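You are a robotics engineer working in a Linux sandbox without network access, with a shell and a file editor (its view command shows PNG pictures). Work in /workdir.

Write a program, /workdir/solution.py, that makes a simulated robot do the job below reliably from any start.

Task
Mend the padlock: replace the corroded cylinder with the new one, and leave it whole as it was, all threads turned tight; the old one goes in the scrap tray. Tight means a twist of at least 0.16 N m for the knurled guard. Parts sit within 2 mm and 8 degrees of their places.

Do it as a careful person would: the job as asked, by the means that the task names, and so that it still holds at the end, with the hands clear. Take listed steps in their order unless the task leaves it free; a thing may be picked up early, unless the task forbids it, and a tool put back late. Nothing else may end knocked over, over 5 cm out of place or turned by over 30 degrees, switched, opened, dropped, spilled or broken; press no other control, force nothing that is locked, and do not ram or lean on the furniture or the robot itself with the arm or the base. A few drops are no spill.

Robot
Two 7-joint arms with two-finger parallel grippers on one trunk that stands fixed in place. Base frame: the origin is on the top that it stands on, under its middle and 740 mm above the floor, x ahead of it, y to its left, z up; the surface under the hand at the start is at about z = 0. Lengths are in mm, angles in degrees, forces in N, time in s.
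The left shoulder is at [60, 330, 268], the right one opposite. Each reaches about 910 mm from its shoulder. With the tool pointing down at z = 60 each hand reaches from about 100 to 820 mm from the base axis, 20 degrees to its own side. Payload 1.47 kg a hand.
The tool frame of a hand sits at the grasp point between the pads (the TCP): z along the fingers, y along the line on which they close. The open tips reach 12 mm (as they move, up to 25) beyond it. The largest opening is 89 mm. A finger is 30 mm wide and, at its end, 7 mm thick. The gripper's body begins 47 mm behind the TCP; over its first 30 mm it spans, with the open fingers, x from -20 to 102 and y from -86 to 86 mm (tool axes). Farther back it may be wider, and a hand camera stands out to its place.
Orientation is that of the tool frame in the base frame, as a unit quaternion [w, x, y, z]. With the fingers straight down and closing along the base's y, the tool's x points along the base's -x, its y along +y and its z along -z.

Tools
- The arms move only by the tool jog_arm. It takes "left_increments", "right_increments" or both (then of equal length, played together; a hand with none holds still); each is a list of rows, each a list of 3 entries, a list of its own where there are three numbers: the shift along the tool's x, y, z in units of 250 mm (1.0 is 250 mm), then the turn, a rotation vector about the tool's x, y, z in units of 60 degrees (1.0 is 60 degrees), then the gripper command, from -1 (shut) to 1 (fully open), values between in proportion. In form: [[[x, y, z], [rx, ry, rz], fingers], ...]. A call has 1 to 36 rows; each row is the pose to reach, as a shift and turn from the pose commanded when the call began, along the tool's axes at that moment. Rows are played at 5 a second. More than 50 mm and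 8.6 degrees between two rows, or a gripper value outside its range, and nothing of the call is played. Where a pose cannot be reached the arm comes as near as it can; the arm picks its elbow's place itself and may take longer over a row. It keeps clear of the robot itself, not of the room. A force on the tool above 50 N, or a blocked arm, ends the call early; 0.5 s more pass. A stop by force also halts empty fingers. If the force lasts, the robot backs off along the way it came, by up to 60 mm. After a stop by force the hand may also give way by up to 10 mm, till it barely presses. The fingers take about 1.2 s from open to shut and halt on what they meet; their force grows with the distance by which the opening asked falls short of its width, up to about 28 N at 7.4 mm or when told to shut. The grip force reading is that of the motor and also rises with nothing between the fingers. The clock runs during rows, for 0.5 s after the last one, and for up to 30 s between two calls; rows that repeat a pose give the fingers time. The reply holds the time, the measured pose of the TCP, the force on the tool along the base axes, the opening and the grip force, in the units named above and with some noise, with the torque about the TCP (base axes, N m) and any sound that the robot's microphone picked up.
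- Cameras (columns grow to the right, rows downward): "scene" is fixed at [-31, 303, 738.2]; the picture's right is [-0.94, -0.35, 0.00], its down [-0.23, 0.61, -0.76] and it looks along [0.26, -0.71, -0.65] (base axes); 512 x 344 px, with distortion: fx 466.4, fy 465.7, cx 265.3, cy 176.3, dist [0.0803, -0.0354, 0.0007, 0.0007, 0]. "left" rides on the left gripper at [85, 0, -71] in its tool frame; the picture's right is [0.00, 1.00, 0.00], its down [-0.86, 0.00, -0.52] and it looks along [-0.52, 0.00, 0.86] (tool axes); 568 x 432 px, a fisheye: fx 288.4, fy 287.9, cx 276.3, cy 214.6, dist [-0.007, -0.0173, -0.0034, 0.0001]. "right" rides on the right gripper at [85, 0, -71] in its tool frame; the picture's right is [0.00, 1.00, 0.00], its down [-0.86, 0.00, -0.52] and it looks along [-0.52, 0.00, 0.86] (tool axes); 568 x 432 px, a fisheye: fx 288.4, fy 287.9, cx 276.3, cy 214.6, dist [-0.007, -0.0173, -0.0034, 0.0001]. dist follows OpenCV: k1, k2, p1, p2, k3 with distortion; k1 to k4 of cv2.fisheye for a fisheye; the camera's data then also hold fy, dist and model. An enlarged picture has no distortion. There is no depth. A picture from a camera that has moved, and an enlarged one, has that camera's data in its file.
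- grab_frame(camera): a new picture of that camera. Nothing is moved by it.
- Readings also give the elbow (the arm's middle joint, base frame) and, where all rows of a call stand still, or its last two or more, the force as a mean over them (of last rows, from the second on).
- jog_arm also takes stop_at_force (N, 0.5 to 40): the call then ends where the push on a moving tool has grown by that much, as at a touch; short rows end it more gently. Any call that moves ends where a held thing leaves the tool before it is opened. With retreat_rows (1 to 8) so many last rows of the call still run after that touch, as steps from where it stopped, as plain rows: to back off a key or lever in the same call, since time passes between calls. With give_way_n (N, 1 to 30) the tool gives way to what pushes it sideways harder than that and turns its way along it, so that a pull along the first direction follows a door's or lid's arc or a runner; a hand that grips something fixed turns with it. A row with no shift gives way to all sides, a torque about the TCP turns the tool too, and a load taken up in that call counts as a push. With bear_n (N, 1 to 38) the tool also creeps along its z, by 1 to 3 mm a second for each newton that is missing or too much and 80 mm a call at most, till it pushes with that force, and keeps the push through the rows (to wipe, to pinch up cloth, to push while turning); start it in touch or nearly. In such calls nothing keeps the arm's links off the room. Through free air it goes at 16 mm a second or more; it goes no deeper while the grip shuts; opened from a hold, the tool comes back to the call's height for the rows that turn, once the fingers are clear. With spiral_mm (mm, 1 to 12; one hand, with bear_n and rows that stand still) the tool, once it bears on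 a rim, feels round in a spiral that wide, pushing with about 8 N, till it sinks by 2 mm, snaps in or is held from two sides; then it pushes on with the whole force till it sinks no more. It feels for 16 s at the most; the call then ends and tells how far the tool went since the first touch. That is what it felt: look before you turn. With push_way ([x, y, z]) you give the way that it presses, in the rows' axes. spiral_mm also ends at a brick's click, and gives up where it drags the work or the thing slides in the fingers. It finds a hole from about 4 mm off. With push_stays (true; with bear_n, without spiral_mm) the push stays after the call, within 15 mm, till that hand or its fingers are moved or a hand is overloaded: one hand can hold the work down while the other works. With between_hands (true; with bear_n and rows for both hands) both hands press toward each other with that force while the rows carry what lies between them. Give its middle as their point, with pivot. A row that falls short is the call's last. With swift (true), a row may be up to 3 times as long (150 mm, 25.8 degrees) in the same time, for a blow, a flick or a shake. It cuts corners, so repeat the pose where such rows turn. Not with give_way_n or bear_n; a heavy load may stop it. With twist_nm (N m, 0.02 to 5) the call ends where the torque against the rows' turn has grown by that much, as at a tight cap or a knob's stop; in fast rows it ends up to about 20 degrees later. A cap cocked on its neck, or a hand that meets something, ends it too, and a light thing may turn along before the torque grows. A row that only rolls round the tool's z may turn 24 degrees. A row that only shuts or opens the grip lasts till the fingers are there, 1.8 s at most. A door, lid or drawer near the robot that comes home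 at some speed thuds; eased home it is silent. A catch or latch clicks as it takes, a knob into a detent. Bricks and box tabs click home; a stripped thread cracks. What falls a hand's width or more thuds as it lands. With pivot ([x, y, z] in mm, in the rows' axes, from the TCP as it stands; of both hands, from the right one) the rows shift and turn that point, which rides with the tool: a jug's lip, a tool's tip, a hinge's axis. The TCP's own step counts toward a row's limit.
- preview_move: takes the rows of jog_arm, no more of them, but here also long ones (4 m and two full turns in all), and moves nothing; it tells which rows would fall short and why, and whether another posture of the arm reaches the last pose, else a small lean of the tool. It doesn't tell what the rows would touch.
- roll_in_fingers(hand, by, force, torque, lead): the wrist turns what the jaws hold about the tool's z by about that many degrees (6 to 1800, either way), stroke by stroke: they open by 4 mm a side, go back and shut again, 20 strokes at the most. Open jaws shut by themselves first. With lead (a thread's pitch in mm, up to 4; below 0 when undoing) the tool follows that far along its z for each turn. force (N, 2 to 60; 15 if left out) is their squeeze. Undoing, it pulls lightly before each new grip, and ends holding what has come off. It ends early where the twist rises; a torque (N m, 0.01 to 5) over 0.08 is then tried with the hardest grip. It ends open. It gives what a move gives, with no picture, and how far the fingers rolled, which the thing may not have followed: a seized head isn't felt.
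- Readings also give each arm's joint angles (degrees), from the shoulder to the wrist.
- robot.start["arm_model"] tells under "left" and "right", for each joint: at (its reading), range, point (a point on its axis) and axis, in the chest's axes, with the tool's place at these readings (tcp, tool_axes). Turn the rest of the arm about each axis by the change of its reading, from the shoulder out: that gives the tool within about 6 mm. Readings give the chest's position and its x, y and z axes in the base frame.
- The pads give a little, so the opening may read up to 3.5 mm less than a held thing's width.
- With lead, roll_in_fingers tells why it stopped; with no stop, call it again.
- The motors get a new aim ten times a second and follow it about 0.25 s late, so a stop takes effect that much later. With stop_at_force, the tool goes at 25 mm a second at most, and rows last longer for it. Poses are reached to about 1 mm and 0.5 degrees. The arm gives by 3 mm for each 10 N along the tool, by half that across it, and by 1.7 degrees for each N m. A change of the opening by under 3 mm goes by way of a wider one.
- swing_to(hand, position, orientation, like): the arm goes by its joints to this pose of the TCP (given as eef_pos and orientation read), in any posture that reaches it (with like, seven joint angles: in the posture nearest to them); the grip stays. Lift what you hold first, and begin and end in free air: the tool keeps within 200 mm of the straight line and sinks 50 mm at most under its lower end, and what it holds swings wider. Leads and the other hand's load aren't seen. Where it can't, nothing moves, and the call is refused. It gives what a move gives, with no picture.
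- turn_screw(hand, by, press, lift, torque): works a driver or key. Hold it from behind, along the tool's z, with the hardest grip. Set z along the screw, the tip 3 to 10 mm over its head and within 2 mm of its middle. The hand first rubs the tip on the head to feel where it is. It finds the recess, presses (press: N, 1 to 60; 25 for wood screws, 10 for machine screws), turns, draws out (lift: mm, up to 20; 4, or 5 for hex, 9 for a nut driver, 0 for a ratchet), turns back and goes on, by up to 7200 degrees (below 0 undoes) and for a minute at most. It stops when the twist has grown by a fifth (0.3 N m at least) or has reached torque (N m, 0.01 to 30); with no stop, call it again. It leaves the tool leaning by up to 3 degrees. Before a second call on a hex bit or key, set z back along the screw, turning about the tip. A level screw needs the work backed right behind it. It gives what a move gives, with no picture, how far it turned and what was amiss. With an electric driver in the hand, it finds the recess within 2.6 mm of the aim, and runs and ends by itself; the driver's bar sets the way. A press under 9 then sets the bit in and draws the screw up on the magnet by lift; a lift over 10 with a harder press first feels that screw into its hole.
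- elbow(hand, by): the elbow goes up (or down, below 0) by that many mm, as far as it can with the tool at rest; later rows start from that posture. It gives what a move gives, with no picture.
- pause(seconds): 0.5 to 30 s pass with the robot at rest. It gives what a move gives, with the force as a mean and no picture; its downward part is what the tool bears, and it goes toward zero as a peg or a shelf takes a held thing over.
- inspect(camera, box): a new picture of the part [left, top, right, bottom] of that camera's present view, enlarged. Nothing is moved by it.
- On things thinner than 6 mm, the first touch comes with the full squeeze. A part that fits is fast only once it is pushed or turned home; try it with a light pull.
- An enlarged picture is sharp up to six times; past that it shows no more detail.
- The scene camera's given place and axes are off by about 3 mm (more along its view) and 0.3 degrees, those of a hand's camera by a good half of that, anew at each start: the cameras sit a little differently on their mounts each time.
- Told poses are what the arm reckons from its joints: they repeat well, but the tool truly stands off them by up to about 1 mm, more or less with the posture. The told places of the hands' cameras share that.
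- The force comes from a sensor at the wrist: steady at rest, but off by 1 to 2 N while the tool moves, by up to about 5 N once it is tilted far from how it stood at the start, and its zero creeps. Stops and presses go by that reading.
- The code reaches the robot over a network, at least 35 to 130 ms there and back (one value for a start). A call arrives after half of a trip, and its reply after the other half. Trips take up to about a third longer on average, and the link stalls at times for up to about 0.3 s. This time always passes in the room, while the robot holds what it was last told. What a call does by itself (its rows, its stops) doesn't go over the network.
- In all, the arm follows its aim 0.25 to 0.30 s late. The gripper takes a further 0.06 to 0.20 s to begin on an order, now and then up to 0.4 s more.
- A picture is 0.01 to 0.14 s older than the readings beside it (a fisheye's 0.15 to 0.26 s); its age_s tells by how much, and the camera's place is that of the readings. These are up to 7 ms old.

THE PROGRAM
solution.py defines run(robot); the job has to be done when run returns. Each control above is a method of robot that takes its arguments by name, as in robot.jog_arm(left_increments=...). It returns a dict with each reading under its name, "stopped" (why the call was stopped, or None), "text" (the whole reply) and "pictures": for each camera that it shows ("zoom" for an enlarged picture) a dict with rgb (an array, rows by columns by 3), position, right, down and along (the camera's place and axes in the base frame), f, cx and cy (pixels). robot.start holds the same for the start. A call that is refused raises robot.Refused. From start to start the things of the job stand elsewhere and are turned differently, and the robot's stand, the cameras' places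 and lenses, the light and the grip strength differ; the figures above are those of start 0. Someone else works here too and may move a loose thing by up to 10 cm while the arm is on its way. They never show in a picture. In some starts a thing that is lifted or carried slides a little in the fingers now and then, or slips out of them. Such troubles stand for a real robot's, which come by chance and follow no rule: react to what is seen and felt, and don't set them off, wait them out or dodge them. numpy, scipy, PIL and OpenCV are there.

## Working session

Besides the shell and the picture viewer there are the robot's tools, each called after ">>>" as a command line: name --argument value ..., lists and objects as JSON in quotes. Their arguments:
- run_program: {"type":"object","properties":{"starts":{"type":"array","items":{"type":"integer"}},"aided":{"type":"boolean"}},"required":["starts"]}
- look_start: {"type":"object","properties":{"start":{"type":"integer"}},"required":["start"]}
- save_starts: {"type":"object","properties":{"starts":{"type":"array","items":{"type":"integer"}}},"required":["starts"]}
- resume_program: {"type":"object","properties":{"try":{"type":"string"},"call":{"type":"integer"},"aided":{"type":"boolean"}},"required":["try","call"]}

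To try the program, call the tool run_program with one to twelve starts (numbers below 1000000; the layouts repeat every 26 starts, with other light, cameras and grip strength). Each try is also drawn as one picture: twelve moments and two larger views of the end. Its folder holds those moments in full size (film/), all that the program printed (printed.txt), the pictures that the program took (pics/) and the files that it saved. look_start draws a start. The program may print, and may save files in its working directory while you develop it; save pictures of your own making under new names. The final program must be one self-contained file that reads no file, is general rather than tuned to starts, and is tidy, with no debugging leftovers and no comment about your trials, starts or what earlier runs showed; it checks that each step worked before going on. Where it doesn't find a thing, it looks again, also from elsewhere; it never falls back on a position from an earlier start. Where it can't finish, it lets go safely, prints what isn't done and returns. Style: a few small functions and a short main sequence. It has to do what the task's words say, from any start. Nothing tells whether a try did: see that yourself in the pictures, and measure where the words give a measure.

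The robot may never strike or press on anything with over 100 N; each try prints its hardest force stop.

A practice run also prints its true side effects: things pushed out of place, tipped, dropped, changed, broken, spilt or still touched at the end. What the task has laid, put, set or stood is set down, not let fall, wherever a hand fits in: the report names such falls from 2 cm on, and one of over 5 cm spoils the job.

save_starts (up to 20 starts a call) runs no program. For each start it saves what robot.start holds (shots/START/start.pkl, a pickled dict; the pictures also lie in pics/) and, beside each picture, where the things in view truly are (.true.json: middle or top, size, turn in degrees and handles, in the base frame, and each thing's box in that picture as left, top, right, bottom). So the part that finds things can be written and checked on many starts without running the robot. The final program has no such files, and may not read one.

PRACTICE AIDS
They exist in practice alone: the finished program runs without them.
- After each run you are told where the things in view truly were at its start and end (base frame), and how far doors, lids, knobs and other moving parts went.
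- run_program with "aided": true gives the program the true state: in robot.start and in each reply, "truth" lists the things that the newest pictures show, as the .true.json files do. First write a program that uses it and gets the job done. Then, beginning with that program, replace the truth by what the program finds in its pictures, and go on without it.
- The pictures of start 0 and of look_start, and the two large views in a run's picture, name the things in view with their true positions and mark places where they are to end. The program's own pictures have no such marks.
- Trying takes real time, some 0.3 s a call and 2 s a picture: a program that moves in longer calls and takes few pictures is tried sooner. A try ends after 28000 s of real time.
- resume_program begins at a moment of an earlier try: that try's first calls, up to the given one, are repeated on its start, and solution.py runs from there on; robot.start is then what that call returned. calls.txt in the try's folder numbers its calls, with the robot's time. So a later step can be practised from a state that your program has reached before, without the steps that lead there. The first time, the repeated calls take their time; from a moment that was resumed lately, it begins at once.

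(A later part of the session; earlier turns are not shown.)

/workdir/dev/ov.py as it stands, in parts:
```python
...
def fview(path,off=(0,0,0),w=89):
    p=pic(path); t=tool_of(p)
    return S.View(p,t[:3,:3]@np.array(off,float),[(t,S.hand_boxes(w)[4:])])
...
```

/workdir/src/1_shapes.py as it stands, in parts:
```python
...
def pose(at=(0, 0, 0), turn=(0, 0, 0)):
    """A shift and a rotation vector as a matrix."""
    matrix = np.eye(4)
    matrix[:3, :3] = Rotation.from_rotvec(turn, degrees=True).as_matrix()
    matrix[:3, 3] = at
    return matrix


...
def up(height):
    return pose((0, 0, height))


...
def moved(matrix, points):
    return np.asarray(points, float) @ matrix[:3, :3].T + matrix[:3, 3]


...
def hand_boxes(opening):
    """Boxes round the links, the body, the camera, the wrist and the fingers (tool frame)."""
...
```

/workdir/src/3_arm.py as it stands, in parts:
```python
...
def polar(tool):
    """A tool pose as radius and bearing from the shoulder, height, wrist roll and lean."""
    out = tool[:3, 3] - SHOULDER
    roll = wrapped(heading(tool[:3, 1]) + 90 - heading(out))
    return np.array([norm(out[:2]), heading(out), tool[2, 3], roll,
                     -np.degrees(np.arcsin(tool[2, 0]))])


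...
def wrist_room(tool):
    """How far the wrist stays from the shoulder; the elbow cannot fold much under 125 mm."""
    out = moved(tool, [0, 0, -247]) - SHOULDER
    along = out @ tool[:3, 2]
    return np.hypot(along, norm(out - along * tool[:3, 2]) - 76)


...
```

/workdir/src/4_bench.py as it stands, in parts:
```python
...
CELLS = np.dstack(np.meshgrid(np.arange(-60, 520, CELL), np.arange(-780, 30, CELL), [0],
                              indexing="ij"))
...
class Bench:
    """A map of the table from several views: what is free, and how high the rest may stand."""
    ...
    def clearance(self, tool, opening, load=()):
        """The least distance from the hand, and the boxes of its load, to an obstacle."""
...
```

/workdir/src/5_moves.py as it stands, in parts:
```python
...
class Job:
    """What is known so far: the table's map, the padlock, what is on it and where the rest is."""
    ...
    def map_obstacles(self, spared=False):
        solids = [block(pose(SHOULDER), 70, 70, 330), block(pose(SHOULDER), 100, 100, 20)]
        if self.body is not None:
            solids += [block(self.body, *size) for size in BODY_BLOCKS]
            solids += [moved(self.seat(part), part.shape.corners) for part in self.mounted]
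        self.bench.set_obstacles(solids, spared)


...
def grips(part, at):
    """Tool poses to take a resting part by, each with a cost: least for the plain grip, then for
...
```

View /workdir/runs/016_start11/film.png

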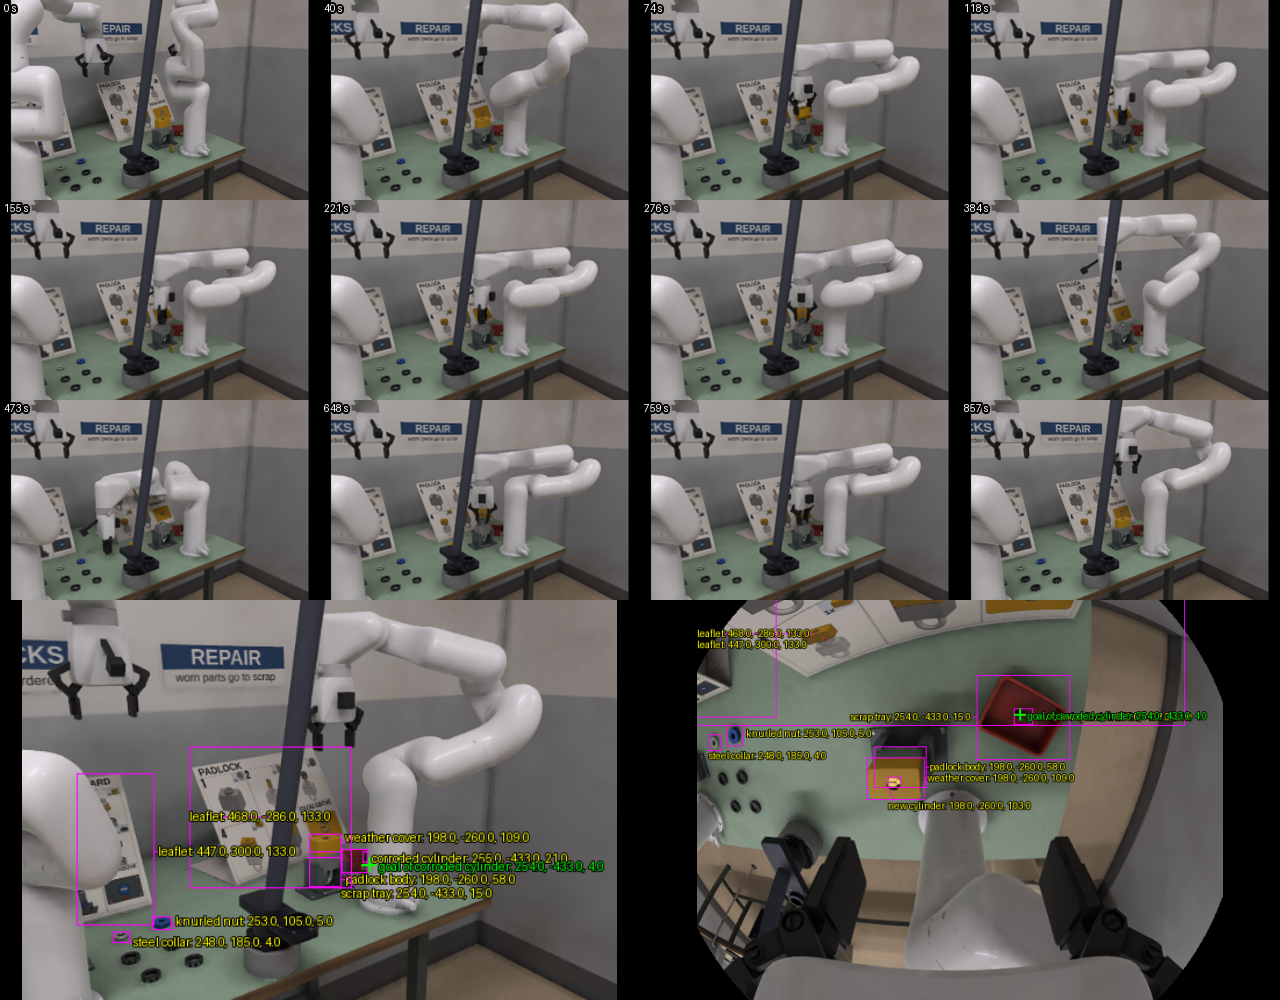

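```bash
cd /workdir && awk '$1>=363 && $1<=532 || /Once/' runs/016_start11/printed.txt | cut -c1-170; echo; head -n 12 runs/016_start11/printed.txt | cut -c1-170; echo; awk '$1>=285 && $1<=452 || /Once/' runs/016_start3/printed.txt | cut -c1-170
cat > dev/t4.py <<'EOF'
from ov import *
import glob
np.set_printoptions(suppress=True,precision=1)
class R: start={'right_orientation':[0,1,0,0],'right_eef_pos':[0,0,0],'right_ft_force':[0,0,0],'right_ft_torque':[0,0,0],'right_grip_width':89,'stopped':None,'time_s':0}
fs=sorted(glob.glob('/workdir/runs/016_start8/pics/*right.png'))[-4:-1]
j=S.Job(R); j.body=S.pose((197.5,-310.4,100),(0,0,-90)); j.mounted=[]
j.bench=b=S.Bench([fview(f,(.67,1.91,-2.96)) for f in fs],j.body)
at=S.pose((249,-301.5,17),(0,0,-63.4))
j.map_obstacles(S.norm(S.CELLS[...,:2]-at[:2,3],axis=2)<29)
rows=[]
for c,t in S.grips(S.NEW,at):
    pts=S.moved(np.linalg.inv(t),b.obstacles); bx=S.hand_boxes(40)[:,:,None]
    g=np.sqrt((np.maximum(np.maximum(bx[:,0]-pts,pts-bx[:,1]),0)**2).sum(2)); k=np.unravel_index(g.argmin(),g.shape)
    rows.append((round(min(b.clearance(S.up(z)@t,40) for z in (0,25)),1),round(c,1),S.polar(t),round(S.wrist_room(t)),int(k[0]),b.obstacles[k[1]]))
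for r in sorted(rows,key=lambda r:-r[0]+abs(r[2][3])/1000)[:12]: print(*r)
EOF
cd dev; python3 t4.py
```

```text
363 hold corroded cylinder [-0.4  0.2 31.4][ 0.3 -0.2 89.5]v change [ 0.2 -0.   0.9][ 0.1 -0.1 -0.2] 0.79 19.8
363 set down corroded cylinder [ 253.7 -432.8   21.1][   0.5   -0.1 -117.6] True -0.0
365 see corroded cylinder [ 254.4 -433.1   21.2][   0.     0.1 -117.4] 0.86 137 flipped 0.95 101
365 see scrap tray [ 253.7 -432.7   15.5][-0.1 -0.1 65.6] 0.82 513 flipped 0.24 308
379 see new cylinder [ 107.7 -242.4   16.6][-0.1  0.  16.2] 0.9 138 flipped 0.96 102
381 option 29.41 [ 101.5 -234.5   33.9][-33.5  16.1 125.2]v [104.1  66.5  33.9  62.2  30. ] 127.75 False
381 option 32.18 [ 101.5 -234.5   33.9][-13.4 -28.  -50. ]v [ 104.1   66.5   33.9 -117.8  -30. ] 127.75 False
381 option 38.0 [ 102.9 -225.7   28.5][105.4 -79.   60.8] [ 112.7   67.7   28.5 -141.4  -60. ] 275.14 False
Once more: there is no pose that the arm can reach.
400 see new cylinder [ 108.  -242.3   16.5][-0.1  0.  15.8] 0.91 137 flipped 0.96 101
402 option 29.15 [ 101.9 -234.4   33.8][-33.4  16.2 124.8]v [104.3  66.3  33.8  62.   30. ] 128.17 False
402 option 31.95 [ 101.9 -234.4   33.8][-13.5 -27.9 -50.4]v [ 104.3   66.3   33.8 -118.   -30. ] 128.17 False
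402 option 39.08 [ 103.3 -225.7   28.5][105.  -79.4  60.6] [ 112.9   67.5   28.5 -141.6  -60. ] 275.53 True
411 see new cylinder [ 106.3 -241.4   17.1][-0.   0.  14.9] 0.94 136 flipped 0.95 100
419 grasp new cylinder [ 101.9 -224.6   28.4][103.9 -80.3  59.9] 19.8 19.98 [-0.1  0.3  0.4]
420 hold new cylinder [-1.7  1.1 21.2][-90.3  91.1 -52.1] change [-1.1 -0.1 -0.7][-0.   0.1  0.1] 0.86 19.8
420 option -12.43 [237.6  -2.   29.1][138.6 -38.6  79.9] [373.   61.6  29.1 -92.7 -59.9] 381.96 True
424 stop: stopped in row 2 (right hand): the arm was blocked (arm near the robot's body); the commanded pose is now the measured one
424 short [ 101.9 -224.2   85.3][104.2 -80.7  59.3] [237.6  -2.   74.1][138.6 -38.6  79.9] stopped in row 2 (right hand): the arm was blocked (arm near the robot's body);
Once more: the arm did not get to its goal.
426 option -12.43 [237.6  -2.   29.1][138.6 -38.6  79.9] [373.   61.6  29.1 -92.7 -59.9] 381.96 True
432 hold new cylinder [ 0.5  0.3 19.8][-91.   91.  -51.3] change [0.8 0.1 2.6][-0.6 -0.6 -0.1] 0.67 19.8
438 hold new cylinder [-1.7  0.3 21.6][-90.1  90.9 -52. ] change [-0.1 -0.4 -2.8][0.8 0.4 0.2] 0.9 19.8
438 set down new cylinder [252.6 -11.2  16.1][ 0.4  0.3 59.6] True -0.91
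458 see new cylinder [253.8 -10.9  17. ][-0.   0.1 60.2] 0.89 133 flipped 0.94 97
460 option 10.17 [252.8 -10.8  36.9][-0.  -0.  82.7]v [372.9  58.9  36.9  23.8  -0. ] 297.37 True
463 see new cylinder [254.  -10.7  17. ][-0.   0.1 58.9] 0.85 138 flipped 0.91 102
473 grasp new cylinder [253.6 -10.2  37.3][ 0.2 -0.1 82. ]v 14.7 14.94 [-0.1  0.2  0.2]
474 hold new cylinder [-0.3  1.7 19.9][ 0.3 -0.4 21.1]v change [ 0.5 -0.6  0.5][0.4 0.2 2. ] 0.84 14.7
474 option -17.52 [155.3  13.6  36.9][ 0.1 -0.3 29.3]v [356.6  74.5  36.9 -45.2  -0.3] 280.0 True
486 hold new cylinder [-1.   0.7 20.5][ 0.1  0.3 20.4]v change [-1.   0.7 -0.7][-0.  -0.7  0.8] 0.82 14.7
491 hold new cylinder [-1.4  1.  20.6][ 0.   0.4 20.5]v change [-0.3 -0.4 -0.1][-0.1 -0.1 -0.2] 0.81 14.7
491 set down new cylinder [155.2  12.1  16.6][ 0.3 -0.8  8.5] True -0.56
511 see new cylinder [156.1  13.1  16.7][ 0.1 -0.1  6.3] 0.82 130 flipped 0.9 93
513 option 0.0 [156.   13.1  40.7][-0.  -0.1 96.3]v [356.3  74.4  40.7  21.9  -0.1] 280.6 True
516 see new cylinder [156.4  12.9  16.9][ 0.1 -0.   7.8] 0.85 137 flipped 0.96 101
525 grasp new cylinder [156.1  12.9  40.3][-0.3 -0.1 98. ]v 19.8 19.96 [-0.3  0.3  0. ]
526 hold new cylinder [ 0.2  0.8 23.2][ 0.8 -0.6 90.2]v change [0.8 0.2 0.2][ 0.   0.7 -0. ] 0.83 19.8
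532 body [ 197.5 -259.5   99.2][  0.  -0. -90.] 0.76
532 hold new cylinder [ 0.3 -0.1 23.9][ 0.1 -0.9 89.5]v change [-0.9  0.1 -0.7][-0.6 -0.3  0.7] 0.63 19.8

8 camera [-0.5  1.2 -0.4] 0.95
22 see weather cover [ 197.7 -265.9  108.9][  0.2  -0.2 -90.1] 0.49 251 flipped 0.35 343
26 see weather cover [ 400.6 -396.   109.1][  0.   -0.  -78.1] 0.18 252 flipped 0.18 344
29 see weather cover [ 403.2 -404.2  109.5][  0.   -0.  -78.1] 0.2 252 flipped 0.16 344
48 see weather cover [ 198.2 -260.   109.3][ -0.1   0.1 -90.2] 0.83 251 flipped 0.57 343
52 see weather cover [ 197.7 -259.8  109.2][  0.3  -0.3 -90.1] 0.85 251 flipped 0.52 343
59 grasp weather cover [ 197.8 -259.8  122. ][-0.1 -0.1 -0.1]v 64.0 64.0 [-0.1 -0.1  0.2]
64 hold weather cover [ 0.1 -0.3 13.1][ 0.6  0.1 90.2]v change [-0.3  0.3 -0.3][ 0.5  0.2 -0.1] 0.82 64.0
64 option -21.61 [ 204.2 -108.2   30.3][-0.2  0.4 57. ]v [264.6  57.   30.3   0.1   0.4] 190.64 True
78 hold weather cover [ 0.3  0.4 17.3][-0.4 -0.3 90.2]v change [ 0.8  0.1 -4.2][-0.8 -0.3 -0.1] 0.83 64.0
83 hold weather cover [ 0.4  0.5 17.3][-0.3 -0.3 90. ]v change [0.1 0.1 0. ][0.  0.  0.2] 0.81 64.0
83 set down weather cover [ 205.  -108.    17.2][ -0.7   0.1 -33.1] True -0.06

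285 see corroded cylinder [ 182.6 -527.5   21.6][ -0.1  -0.  166.8] 0.85 137 flipped 0.94 101
285 see scrap tray [ 183.2 -526.4   15.4][-0.   0.1 79.5] 0.8 450 flipped 0.33 277
298 see new cylinder [ 269.1 -243.7   16.7][-0.1  0.1 19.6] 0.87 135 flipped 0.88 99
299 option 2.11 [ 269.1 -243.7   40.7][  0.    0.1 109.6]v [226.2  22.4  40.7  87.2   0. ] 151.84 True
304 see new cylinder [ 270.  -242.5   17.2][-0.1 -0.  19.5] 0.91 137 flipped 0.98 101
312 grasp new cylinder [ 269.9 -242.1   41.2][  0.3   0.3 109.5]v 19.9 19.96 [ 0.3 -0.3  0. ]
313 hold new cylinder [ 3.9  0.9 18.4][-2.5 -2.2 87.6]v change [1.  4.3 5.6][-2.9  0.1  2.4] 0.55 19.9
313 option -18.81 [ 296.  -441.1   35.2][ -0.7  -3.  -25.4]v [260.8 -25.2  35.2  -0.2  -3. ] 172.2 True
328 hold new cylinder [-1.2  0.  24.2][ 0.5  0.3 88.9]v change [-1.1 -4.8 -6.1][ 3.5  0.3 -1.3] 0.66 19.9
332 hold new cylinder [-2.1  0.2 24.6][ 0.6  0.3 90.5]v change [ 0.2 -0.9 -0.4][ 0.1  0.  -1.6] 0.78 19.9
332 set down new cylinder [ 295.7 -440.6   16.7][   2.6   -3.8 -116. ] True -0.76
349 see new cylinder [ 297.5 -442.6   16.2][   0.1    0.1 -116.1] 0.83 137 flipped 0.87 101
351 option 0.0 [ 297.5 -442.6   40.1][  0.1   0.  -26.1]v [262.9 -25.4  40.1  -0.8   0. ] 187.96 True
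354 see new cylinder [ 296.9 -441.6   16.1][   0.1    0.  -116.1] 0.93 137 flipped 0.9 101
359 grasp new cylinder [ 296.9 -441.5   40. ][ -0.    0.1 -26.1]v 19.9 19.96 [ 0.3 -0.1  0.1]
360 hold new cylinder [-0.4  0.3 23.8][ 0.5  0.2 90.1]v change [ 0.3 -0.5  0. ][ 0.3  0.1 -0.1] 0.79 19.9
363 body [ 197.2 -360.    98.8][  0.1  -0.  -89.9] 0.75
363 hold new cylinder [ 0.3 -0.  23.2][ 0.3  0.  89.9]v change [-0.3  0.7  0.6][-0.2 -0.   0.2] 0.74 19.9
366 hold new cylinder [ 0.   0.1 23.1][ 0.6  0.3 90.2]v change [ 0.1 -0.3  0. ][ 0.3 -0.  -0.3] 0.75 19.9
373 mount new cylinder [-0.3 -0.2  7. ] [ 0.2 -0.3  0.5]
380 pressed new cylinder -0.38 [ 0.4 -0.1  0.4]
384 see new cylinder [ 197.6 -360.5  102.5][  0.1   0.1 -91.3] 0.82 90 flipped 0.93 54
400 see knurled guard [  34.9 -561.7   10.6][-0.1  0.1 11.9] 0.55 170 flipped 0.37 204
403 see knurled guard [ 125.6 -553.5   16.8][74.  61.5 61.4] 0.2 172 flipped 0.17 208
405 see knurled guard [ -66.3 -557.2   16.8][90. -0. -0.] 0.13 172 flipped 0.13 208
408 see knurled guard [ 127.6 -534.5   16.7][79.1 51.1 51.1] 0.28 174 flipped 0.29 210
411 see knurled guard [ -66.5 -473.1   16.8][90. -0. -0.] 0.12 172 flipped 0.1 208
413 see knurled guard [ 189.3 -530.    16.8][ 39.7 102.7 102.6] 0.37 208 flipped 0.27 172
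434 see knurled guard [  34.8 -562.    10.6][-0.1  0.  14.2] 0.64 168 flipped 0.37 204
435 option 0.0 [  34.8 -562.    28.5][  -0.1   -0.2 -135.8]v [233.3 -96.2  28.5 -39.6  -0.1] 156.87 True
439 see knurled guard [  35.4 -562.    12.3][-0.  -0.   6.3] 0.76 170 flipped 0.6 206
445 grasp knurled guard [  35.3 -562.    30.4][  -0.1    0.  -128.7]v 33.6 33.57 [ 0.1 -0.3  0.2]
446 hold knurled guard [-0.6  1.  18.6][  -1.1    0.5 -150.5]v change [-0.1  1.1 -0.5][-0.6  0.8  0.6] 0.81 33.6
452 body [ 197.4 -360.5   99.7][ -0.   -0.  -89.9] 0.61
452 hold knurled guard [ 0.5  0.1 18.4][ 0.6  0.8 89.6]v change [-0.9  1.1  0.2][ 0.  -0.3 -0.1] 0.79 33.6
2.2 10.0 [191.1   8.5  37.   -4.4  -0. ] 116 1 [ 208.5 -299.4  108. ]
0.0 15.0 [201.1   8.3  34.3  -4.2  30. ] 259 2 [ 348.  -282.    37.8]
0.0 13.7 [198.6   8.4  35.5  -4.3  22. ] 222 2 [ 360.  -312.    46.2]
0.0 12.5 [196.3   8.4  36.3  -4.3  15. ] 189 2 [ 366.  -306.    58.8]
0.0 12.5 [186.    8.7  36.3  -4.6 -15. ] 51 0 [ 215.4 -269.4   56.6]
0.0 15.0 [181.2   8.8  34.3  -4.7 -30. ] 57 0 [ 201.1 -269.4   56.6]
0.0 20.0 [173.9   9.   28.5  -4.9 -60. ] 51 0 [ 172.5 -269.4   47.1]
0.0 15.0 [200.7   9.5  34.3  17.1  30. ] 255 2 [ 342.  -252.    33.6]
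0.0 13.7 [198.3   9.2  35.5  17.4  22. ] 219 2 [ 348.  -240.    46.2]
0.0 12.5 [196.1   9.   36.3  17.6  15. ] 186 2 [ 360.  -258.    58.8]
0.0 0 [191.1   8.6  41.   18.   -0. ] 117 0 [ 217.5 -278.4   73.6]
0.0 10.0 [191.1   8.6  37.   18.   -0. ] 116 0 [ 215.4 -269.4   66. ]
```

```bash
cd /workdir && ls && wc -l src/* && cat dev/build.sh dev/scratch.sh
```

```text
dev
pics
runs
shots
solution.py
src
start0
  189 src/1_shapes.py
  133 src/2_view.py
  157 src/3_arm.py
  108 src/4_bench.py
  301 src/5_moves.py
  298 src/6_steps.py
 1186 total
cd /workdir; cat src/[0-9]*.py > solution.py; python3 -c "import ast;ast.parse(open('solution.py').read())"
# usage: sh dev/scratch.sh file  -> solution.py = library + file
cd /workdir; cat src/[0-9]*.py $1 > solution.py
```

```bash
cd /workdir && cat src/1_shapes.py src/2_view.py
```

```text
"""Mend the padlock with the right arm and its hand camera.

The cover and the guard come off and are stood on free table, the corroded cylinder goes into
the scrap tray, and the new cylinder, the guard and the cover go on. Things are found by colour
and measured by fitting their outlines to enlarged pictures. Poses are 4 x 4 matrices in the
base frame, in mm and degrees.
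"""
from collections import namedtuple
from itertools import product

import cv2
import numpy as np
from numpy.linalg import inv, norm
from scipy import ndimage
from scipy.spatial.transform import Rotation

SHOULDER = np.array([60.0, -330.0, 268.0])
OPEN = 89.0
PITCH = 1.5
TIGHT = 0.16


class Stuck(Exception):
    """The job cannot go on."""


    """A step did not work out, and may be tried again."""


# ---------------------------------------------------------------- poses

def pose(at=(0, 0, 0), turn=(0, 0, 0)):
    """A shift and a rotation vector as a matrix."""
    matrix = np.eye(4)
    matrix[:3, :3] = Rotation.from_rotvec(turn, degrees=True).as_matrix()
    matrix[:3, 3] = at
    return matrix


def about(axis, degrees):
    return pose(turn=np.eye(3)["xyz".index(axis)] * degrees)


def up(height):
    return pose((0, 0, height))


def downward(at, yaw, lean=0.0):
    """The tool pointing down, its camera's side toward yaw; a positive lean lowers that side."""
    return pose(at) @ about("z", yaw) @ about("y", lean) @ about("x", 180)


def moved(matrix, points):
    return np.asarray(points, float) @ matrix[:3, :3].T + matrix[:3, 3]


def turn_of(matrix):
    return Rotation.from_matrix(matrix[:3, :3]).as_rotvec(degrees=True)


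def heading(vector):
    return np.degrees(np.arctan2(vector[1], vector[0]))


def wrapped(degrees):
    return (degrees + 180) % 360 - 180


def apart(a, b):
    """The distance and the angle between two poses."""
    return norm(a[:3, 3] - b[:3, 3]), norm(turn_of(inv(a) @ b))


# ---------------------------------------------------------------- shapes

def circle(radius, x=0.0, y=0.0, start=0.0, end=350.0, count=36):
    angles = np.radians(np.linspace(start, end, count))
    return np.c_[x + radius * np.cos(angles), y + radius * np.sin(angles)]


def oblong(length, width, radius):
    x, y = length / 2 - radius, width / 2 - radius
    corners = ((x, y), (-x, y), (-x, -y), (x, -y))
    return np.vstack([circle(radius, *at, 90 * k, 90 * k + 90, 4) for k, at in enumerate(corners)])


def keyhole(radius, rib):
    """The cylinder's section: a round with a rib toward +x."""
    gap, end = np.degrees(np.arcsin(rib / radius)), radius + 2.5
    tip = [[end - 0.8, -rib], [end, 0.8 - rib], [end, rib - 0.8], [end - 0.8, rib]]
    return np.vstack([circle(radius, -2.5, 0, gap, 360 - gap, 28), tip])


def dotted(starts, ends, step=1.5):
    """Evenly spaced points on line segments, and the direction at each."""
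    points, ways = [], []
    for a, b in zip(np.asarray(starts, float), np.asarray(ends, float)):
        count = max(1, round(norm(b - a) / step))
        points += [a + (b - a) * (k + 0.5) / count for k in range(count)]
        ways += [(b - a) / norm(b - a)] * count
    return np.array(points), np.array(ways)


def ring(outline, z):
    corners = np.c_[outline, np.full(len(outline), z)]
    return dotted(corners, np.roll(corners, -1, axis=0))


class Shape:
    """An upright prism with the rims of holes or bosses on its top and bottom."""

    def __init__(self, outline, bottom, top, above=(), below=()):
        self.low = np.r_[outline.min(0), bottom]
        self.high = np.r_[outline.max(0), top]
        self.top, self.bottom = ring(outline, top), ring(outline, bottom)
        self.above = [ring(*rim) for rim in above]
        self.below = [ring(*rim) for rim in below]
        self.corners = np.vstack([self.top[0], self.bottom[0]])

    def edges(self, eye):
        """Points and directions of the edges seen from eye, in the shape's own frame."""
        points, ways = self.top
        facing = np.cross(eye - points, ways)[:, 2] > 0
        faces = ((self.top, self.above, eye[2] > self.high[2]),
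                 (self.bottom, self.below, eye[2] < self.low[2]))
        seen = []
        for (dots, _), rims, shown in faces:
            seen += [(dots[facing | shown], ways[facing | shown])] + rims * bool(shown)
        side = np.cross(eye, points)[:, 2] / norm(points[:, :2] - eye[:2], axis=1)
        flanks = [side.argmin(), side.argmax()]
        seen.append(dotted(self.bottom[0][flanks], points[flanks]))
        return np.vstack([dots for dots, _ in seen]), np.vstack([way for _, way in seen])


def tip_reach(opening):
    """How far the fingertips stand beyond the TCP; they swing on links."""
    return np.sqrt(55.0 ** 2 - (opening / 2 - 8.9) ** 2) - 30.0


class Fingers:
    """The outline of the open fingers as their camera sees it, in the tool frame."""

    @staticmethod
    def edges(_eye):
        lines = np.array([[[15, 3, -1.85], [15, 6, -1.85]], [[15, 7.7, -4], [15, 7.7, -15]],
                          [[10, 0, -2], [-7, 0, -2]], [[-14.3, 0, -7], [-14.3, 0, -28]]])
        lines = lines + [0, OPEN / 2 - 0.1, tip_reach(OPEN)]
        lines = np.vstack([lines, lines * [1, -1, 1]])
        return dotted(lines[:, 0], lines[:, 1], 0.7)


def hand_boxes(opening):
    """Boxes round the links, the body, the camera, the wrist and the fingers (tool frame)."""
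    pad, tip = opening / 2, tip_reach(opening)
    boxes = [[[-20, -pad - 42, -90], [20, pad + 42, tip - 50]], [[-38, -62, -150], [38, 62, -70]],
             [[20, -24, -125], [104, 24, -47]], [[-52, -52, -210], [52, 52, -150]],
             [[-95, -95, -295], [95, 95, -210]]]
    for side, (thick, end) in product((-1, 1), ((8, 0), (13, 18), (26, 36))):
        near, far = sorted((side * pad, side * (pad + thick)))
        boxes.append([[-15, near, tip - 55], [15, far, tip - end]])
    return np.array(boxes, float)


# width: between the pads; bite: how far the fingertips reach down it; seat: its middle over the
# body's top; period: the turn after which it looks the same; turns: those at which it has a side
# to be gripped by or to lie on
Part = namedtuple("Part", "name shape colour width bite seat period turns")
CYLINDER = Shape(keyhole(7.5, 3.4), -17, 17, above=[(circle(5.7, -2.5), 17)])
CYLINDER_TURNS = tuple(turn for turn in np.arange(0, 360, 22.5) if turn % 90 != 45)
COVER = Part("weather cover",
             Shape(oblong(64, 40, 4), -17, 17, above=[(circle(8.75), 17)],
                   below=[(oblong(60.6, 36.6, 2.5), -17)]),
             "yellow", 64, 24, 9, 180, range(0, 360, 90))
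GUARD = Part("knurled guard",
             Shape(circle(16.85), -11.5, 11.5, above=[(circle(9.45), 11.5)],
                   below=[(circle(13.6), -11.5)]),
             "dull", 34, 18, 11.5, 15, range(0, 360, 30))
OLD = Part("corroded cylinder", CYLINDER, "dull", 20, 10.5, 3, 360, CYLINDER_TURNS)
NEW = Part("new cylinder", CYLINDER, "yellow", 20, 18, 3, 360, CYLINDER_TURNS)
TRAY = Part("scrap tray",
            Shape(oblong(114, 89, 11), 13, 15, above=[(oblong(105, 80, 7.5), 15)]),
            "red", 89, 0, 0, 180, ())
BODY = Shape(oblong(60, 35.6, 3.5), -8, 0, above=[(circle(13.4), 8), (keyhole(7.95, 4), 8)])
BODY_TOP = 100.0
# length, width and height of the cradle's plate and cheeks, the body, its spigot and its boss
BODY_BLOCKS = ((112, 62, 7), (82, 50, 66), (64, 40, 92), (60, 36, BODY_TOP), (22, 22, 108))


# ---------------------------------------------------------------- pictures

# share: how much of the outline lies on edges; dots: how many points of it are in sight
Fit = namedtuple("Fit", "at share dots")


def in_the_way(eye, points, frame, boxes):
    """Which points lie behind boxes that are given in frame."""
    start, ends = moved(inv(frame), eye), moved(inv(frame), points)
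    cuts = (np.asarray(boxes)[:, :, None] - start) / (ends - start + 1e-9)
    enter, leave = cuts.min(1).max(2), cuts.max(1).min(2)
    return ((enter < leave) & (enter < 1) & (leave > 0)).any(0)


class View:
    """A picture with its camera; screens are (frame, boxes) of what may hide things in it."""

    def __init__(self, picture, offset, screens=()):
        self.picture, self.screens = picture, list(screens)
        self.eye = picture["position"] + offset
        self.axes = np.array([picture["right"], picture["down"], picture["along"]])
        self.image = cv2.GaussianBlur(16 * np.sqrt(picture["rgb"].astype("f4")), (0, 0), 0.9)

    def pixels(self, points):
        camera = self.picture
        rays = (points - self.eye) @ self.axes.T
        if camera.get("model") == "fisheye":
            off = norm(rays[..., :2], axis=-1, keepdims=True) + 1e-9
            angle = np.minimum(np.arctan2(off, rays[..., 2:]), 1.4)
            flat = rays[..., :2] / off * angle * np.polyval([*camera["dist"][::-1], 1], angle ** 2)
        else:
            flat = rays[..., :2] / np.maximum(rays[..., 2:], 1e-3)
        return flat * [camera["f"], camera.get("fy", camera["f"])] + [camera["cx"], camera["cy"]]

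    def scale(self, point):
        """Pixels for each mm at this point."""
        return self.picture["f"] / ((point - self.eye) @ self.axes[2])

    def shows(self, points):
        pixels = self.pixels(points)
        shown = ((pixels > 3) & (pixels < np.array(self.image.shape[1::-1]) - 4)).all(1)
        for frame, boxes in self.screens:
            shown &= ~in_the_way(self.eye, points, frame, boxes)
        return shown

    def outline(self, shape, at):
        """The shape's visible edge points (own frame), with their pixels and normals."""
        points, ways = shape.edges(moved(inv(at), self.eye))
        shown = self.shows(moved(at, points))
        points, ways = points[shown], ways[shown]
        pixels = self.pixels(moved(at, points))
        along = self.pixels(moved(at, points + 0.1 * ways)) - pixels
        return points, pixels, along[:, ::-1] * [1, -1] / (norm(along, axis=1)[:, None] + 1e-9)


def sample(image, pixels):
    """The image at pixels of any array shape, interpolated."""
    flat = pixels.reshape(len(pixels), -1, 2).astype("f4")
    values = cv2.remap(image, flat, None, cv2.INTER_LINEAR, borderMode=cv2.BORDER_REPLICATE)
    return values.reshape(*pixels.shape[:-1], -1)


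def nearest_edges(view, pixels, normals, window):
    """Offset and strength of the best edge on each normal."""
    steps = np.arange(-np.ceil(window) - 1, np.ceil(window) + 1.1, 0.5)
    along = normals[:, None, None, ::-1] * [1, -1] * np.arange(-2, 3)[:, None]
    probes = pixels[:, None, None] + normals[:, None, None] * steps[:, None, None] + along
    profile = sample(view.image, probes).mean(2)
    slope, steps = norm(profile[:, 2:] - profile[:, :-2], axis=2), steps[1:-1]
    best = np.clip((slope * np.exp(-(steps / window) ** 2)).argmax(1), 1, len(steps) - 2)
    before, peak, after = (slope[np.arange(len(best)), best + k] for k in (-1, 0, 1))
    bend = np.minimum(before - 2 * peak + after, -1e-6)
    return steps[best] + np.clip(0.25 * (before - after) / bend, -1, 1), peak


def scan(view, shape, guesses, offsets):
    """Each guess at the offset where its outline lies best on edges, best guess first."""
    blur = 0.45 * view.scale(guesses[0][:3, 3])
    soft = cv2.GaussianBlur(view.image, (0, 0), blur)
    gy, gx = np.array(np.gradient(soft, axis=(0, 1))) * blur
    tensor = np.dstack([(gx * gx).sum(2), 2 * (gx * gy).sum(2), (gy * gy).sum(2)])
    found = []
    for guess in guesses:
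        points, _, normals = (part[::2] for part in view.outline(shape, guess))
        if len(points) < 15:
            continue
        there = sample(tensor, view.pixels(moved(guess, points)[:, None] + offsets))
        weights = np.c_[normals[:, 0] ** 2, normals.prod(1), normals[:, 1] ** 2]
        across = np.sqrt(np.abs((there * weights[:, None]).sum(2)))
        along = np.sqrt(np.abs(there[..., 0] + there[..., 2] - across ** 2))
        score = ((across - along) / (across + along + 3)).mean(0)
        found.append((score.max(), pose(offsets[score.argmax()]) @ guess))
    return [at for _, at in sorted(found, key=lambda entry: -entry[0])]


def fit(view, shape, guess, play, frame=np.eye(4)):
    """Pull the outline onto the edges; play is the expected shift and turn along frame's axes."""
    axes, play = frame[:3, :3], np.asarray(play, float)
    scale, change = view.scale(guess[:3, 3]), np.zeros(6)

    def placed(amounts):
        shift, turn = (amounts * play).reshape(2, 3) @ axes.T
        return pose(guess[:3, 3] + shift, turn) @ pose(-guess[:3, 3]) @ guess

    for reach in (1.6, 1.2, 0.8, 0.6, 0.4, 0.4, 0.4):
        points, pixels, normals = view.outline(shape, placed(change))
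        if len(points) < 30:
            return Fit(guess, 0.0, 0)
        window = max(1.5, reach * scale)
        offsets, strength = nearest_edges(view, pixels, normals, window)
        nudged = [view.pixels(moved(placed(change + step), points)) for step in np.eye(6) / 100]
        slopes = 100 * ((nudged - pixels) * normals).sum(2)
        weights = (strength > 1.5) / (1 + (3 * offsets / window) ** 2) * 20 / len(points)
        weighted = slopes * weights / max(0.5, 0.1 * scale) ** 2
        change += np.linalg.solve(weighted @ slopes.T + np.eye(6), weighted @ offsets - change)
    _, pixels, normals = view.outline(shape, placed(change))
    offsets, strength = nearest_edges(view, pixels, normals, max(4.0, 1.2 * scale))
    on_edge = (strength > 2) & (abs(offsets) < max(1.0, 0.3 * scale))
    return Fit(placed(change), on_edge.mean(), len(on_edge))


def grid(reach, step, axes=np.eye(3)[:2]):
    """Offsets in the plane of two axes."""
    steps = np.arange(-reach, reach + step / 2, step)
    return np.array(list(product(steps, steps))) @ axes


def measure(view, shape, guesses, offsets, play, frame=np.eye(4)):
    """The best fit that starts from the most promising guesses."""
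    fits = [fit(view, shape, at, play, frame) for at in scan(view, shape, guesses, offsets)[:6]]
    return max(fits, key=lambda found: found.share, default=Fit(guesses[0], 0.0, 0))
```

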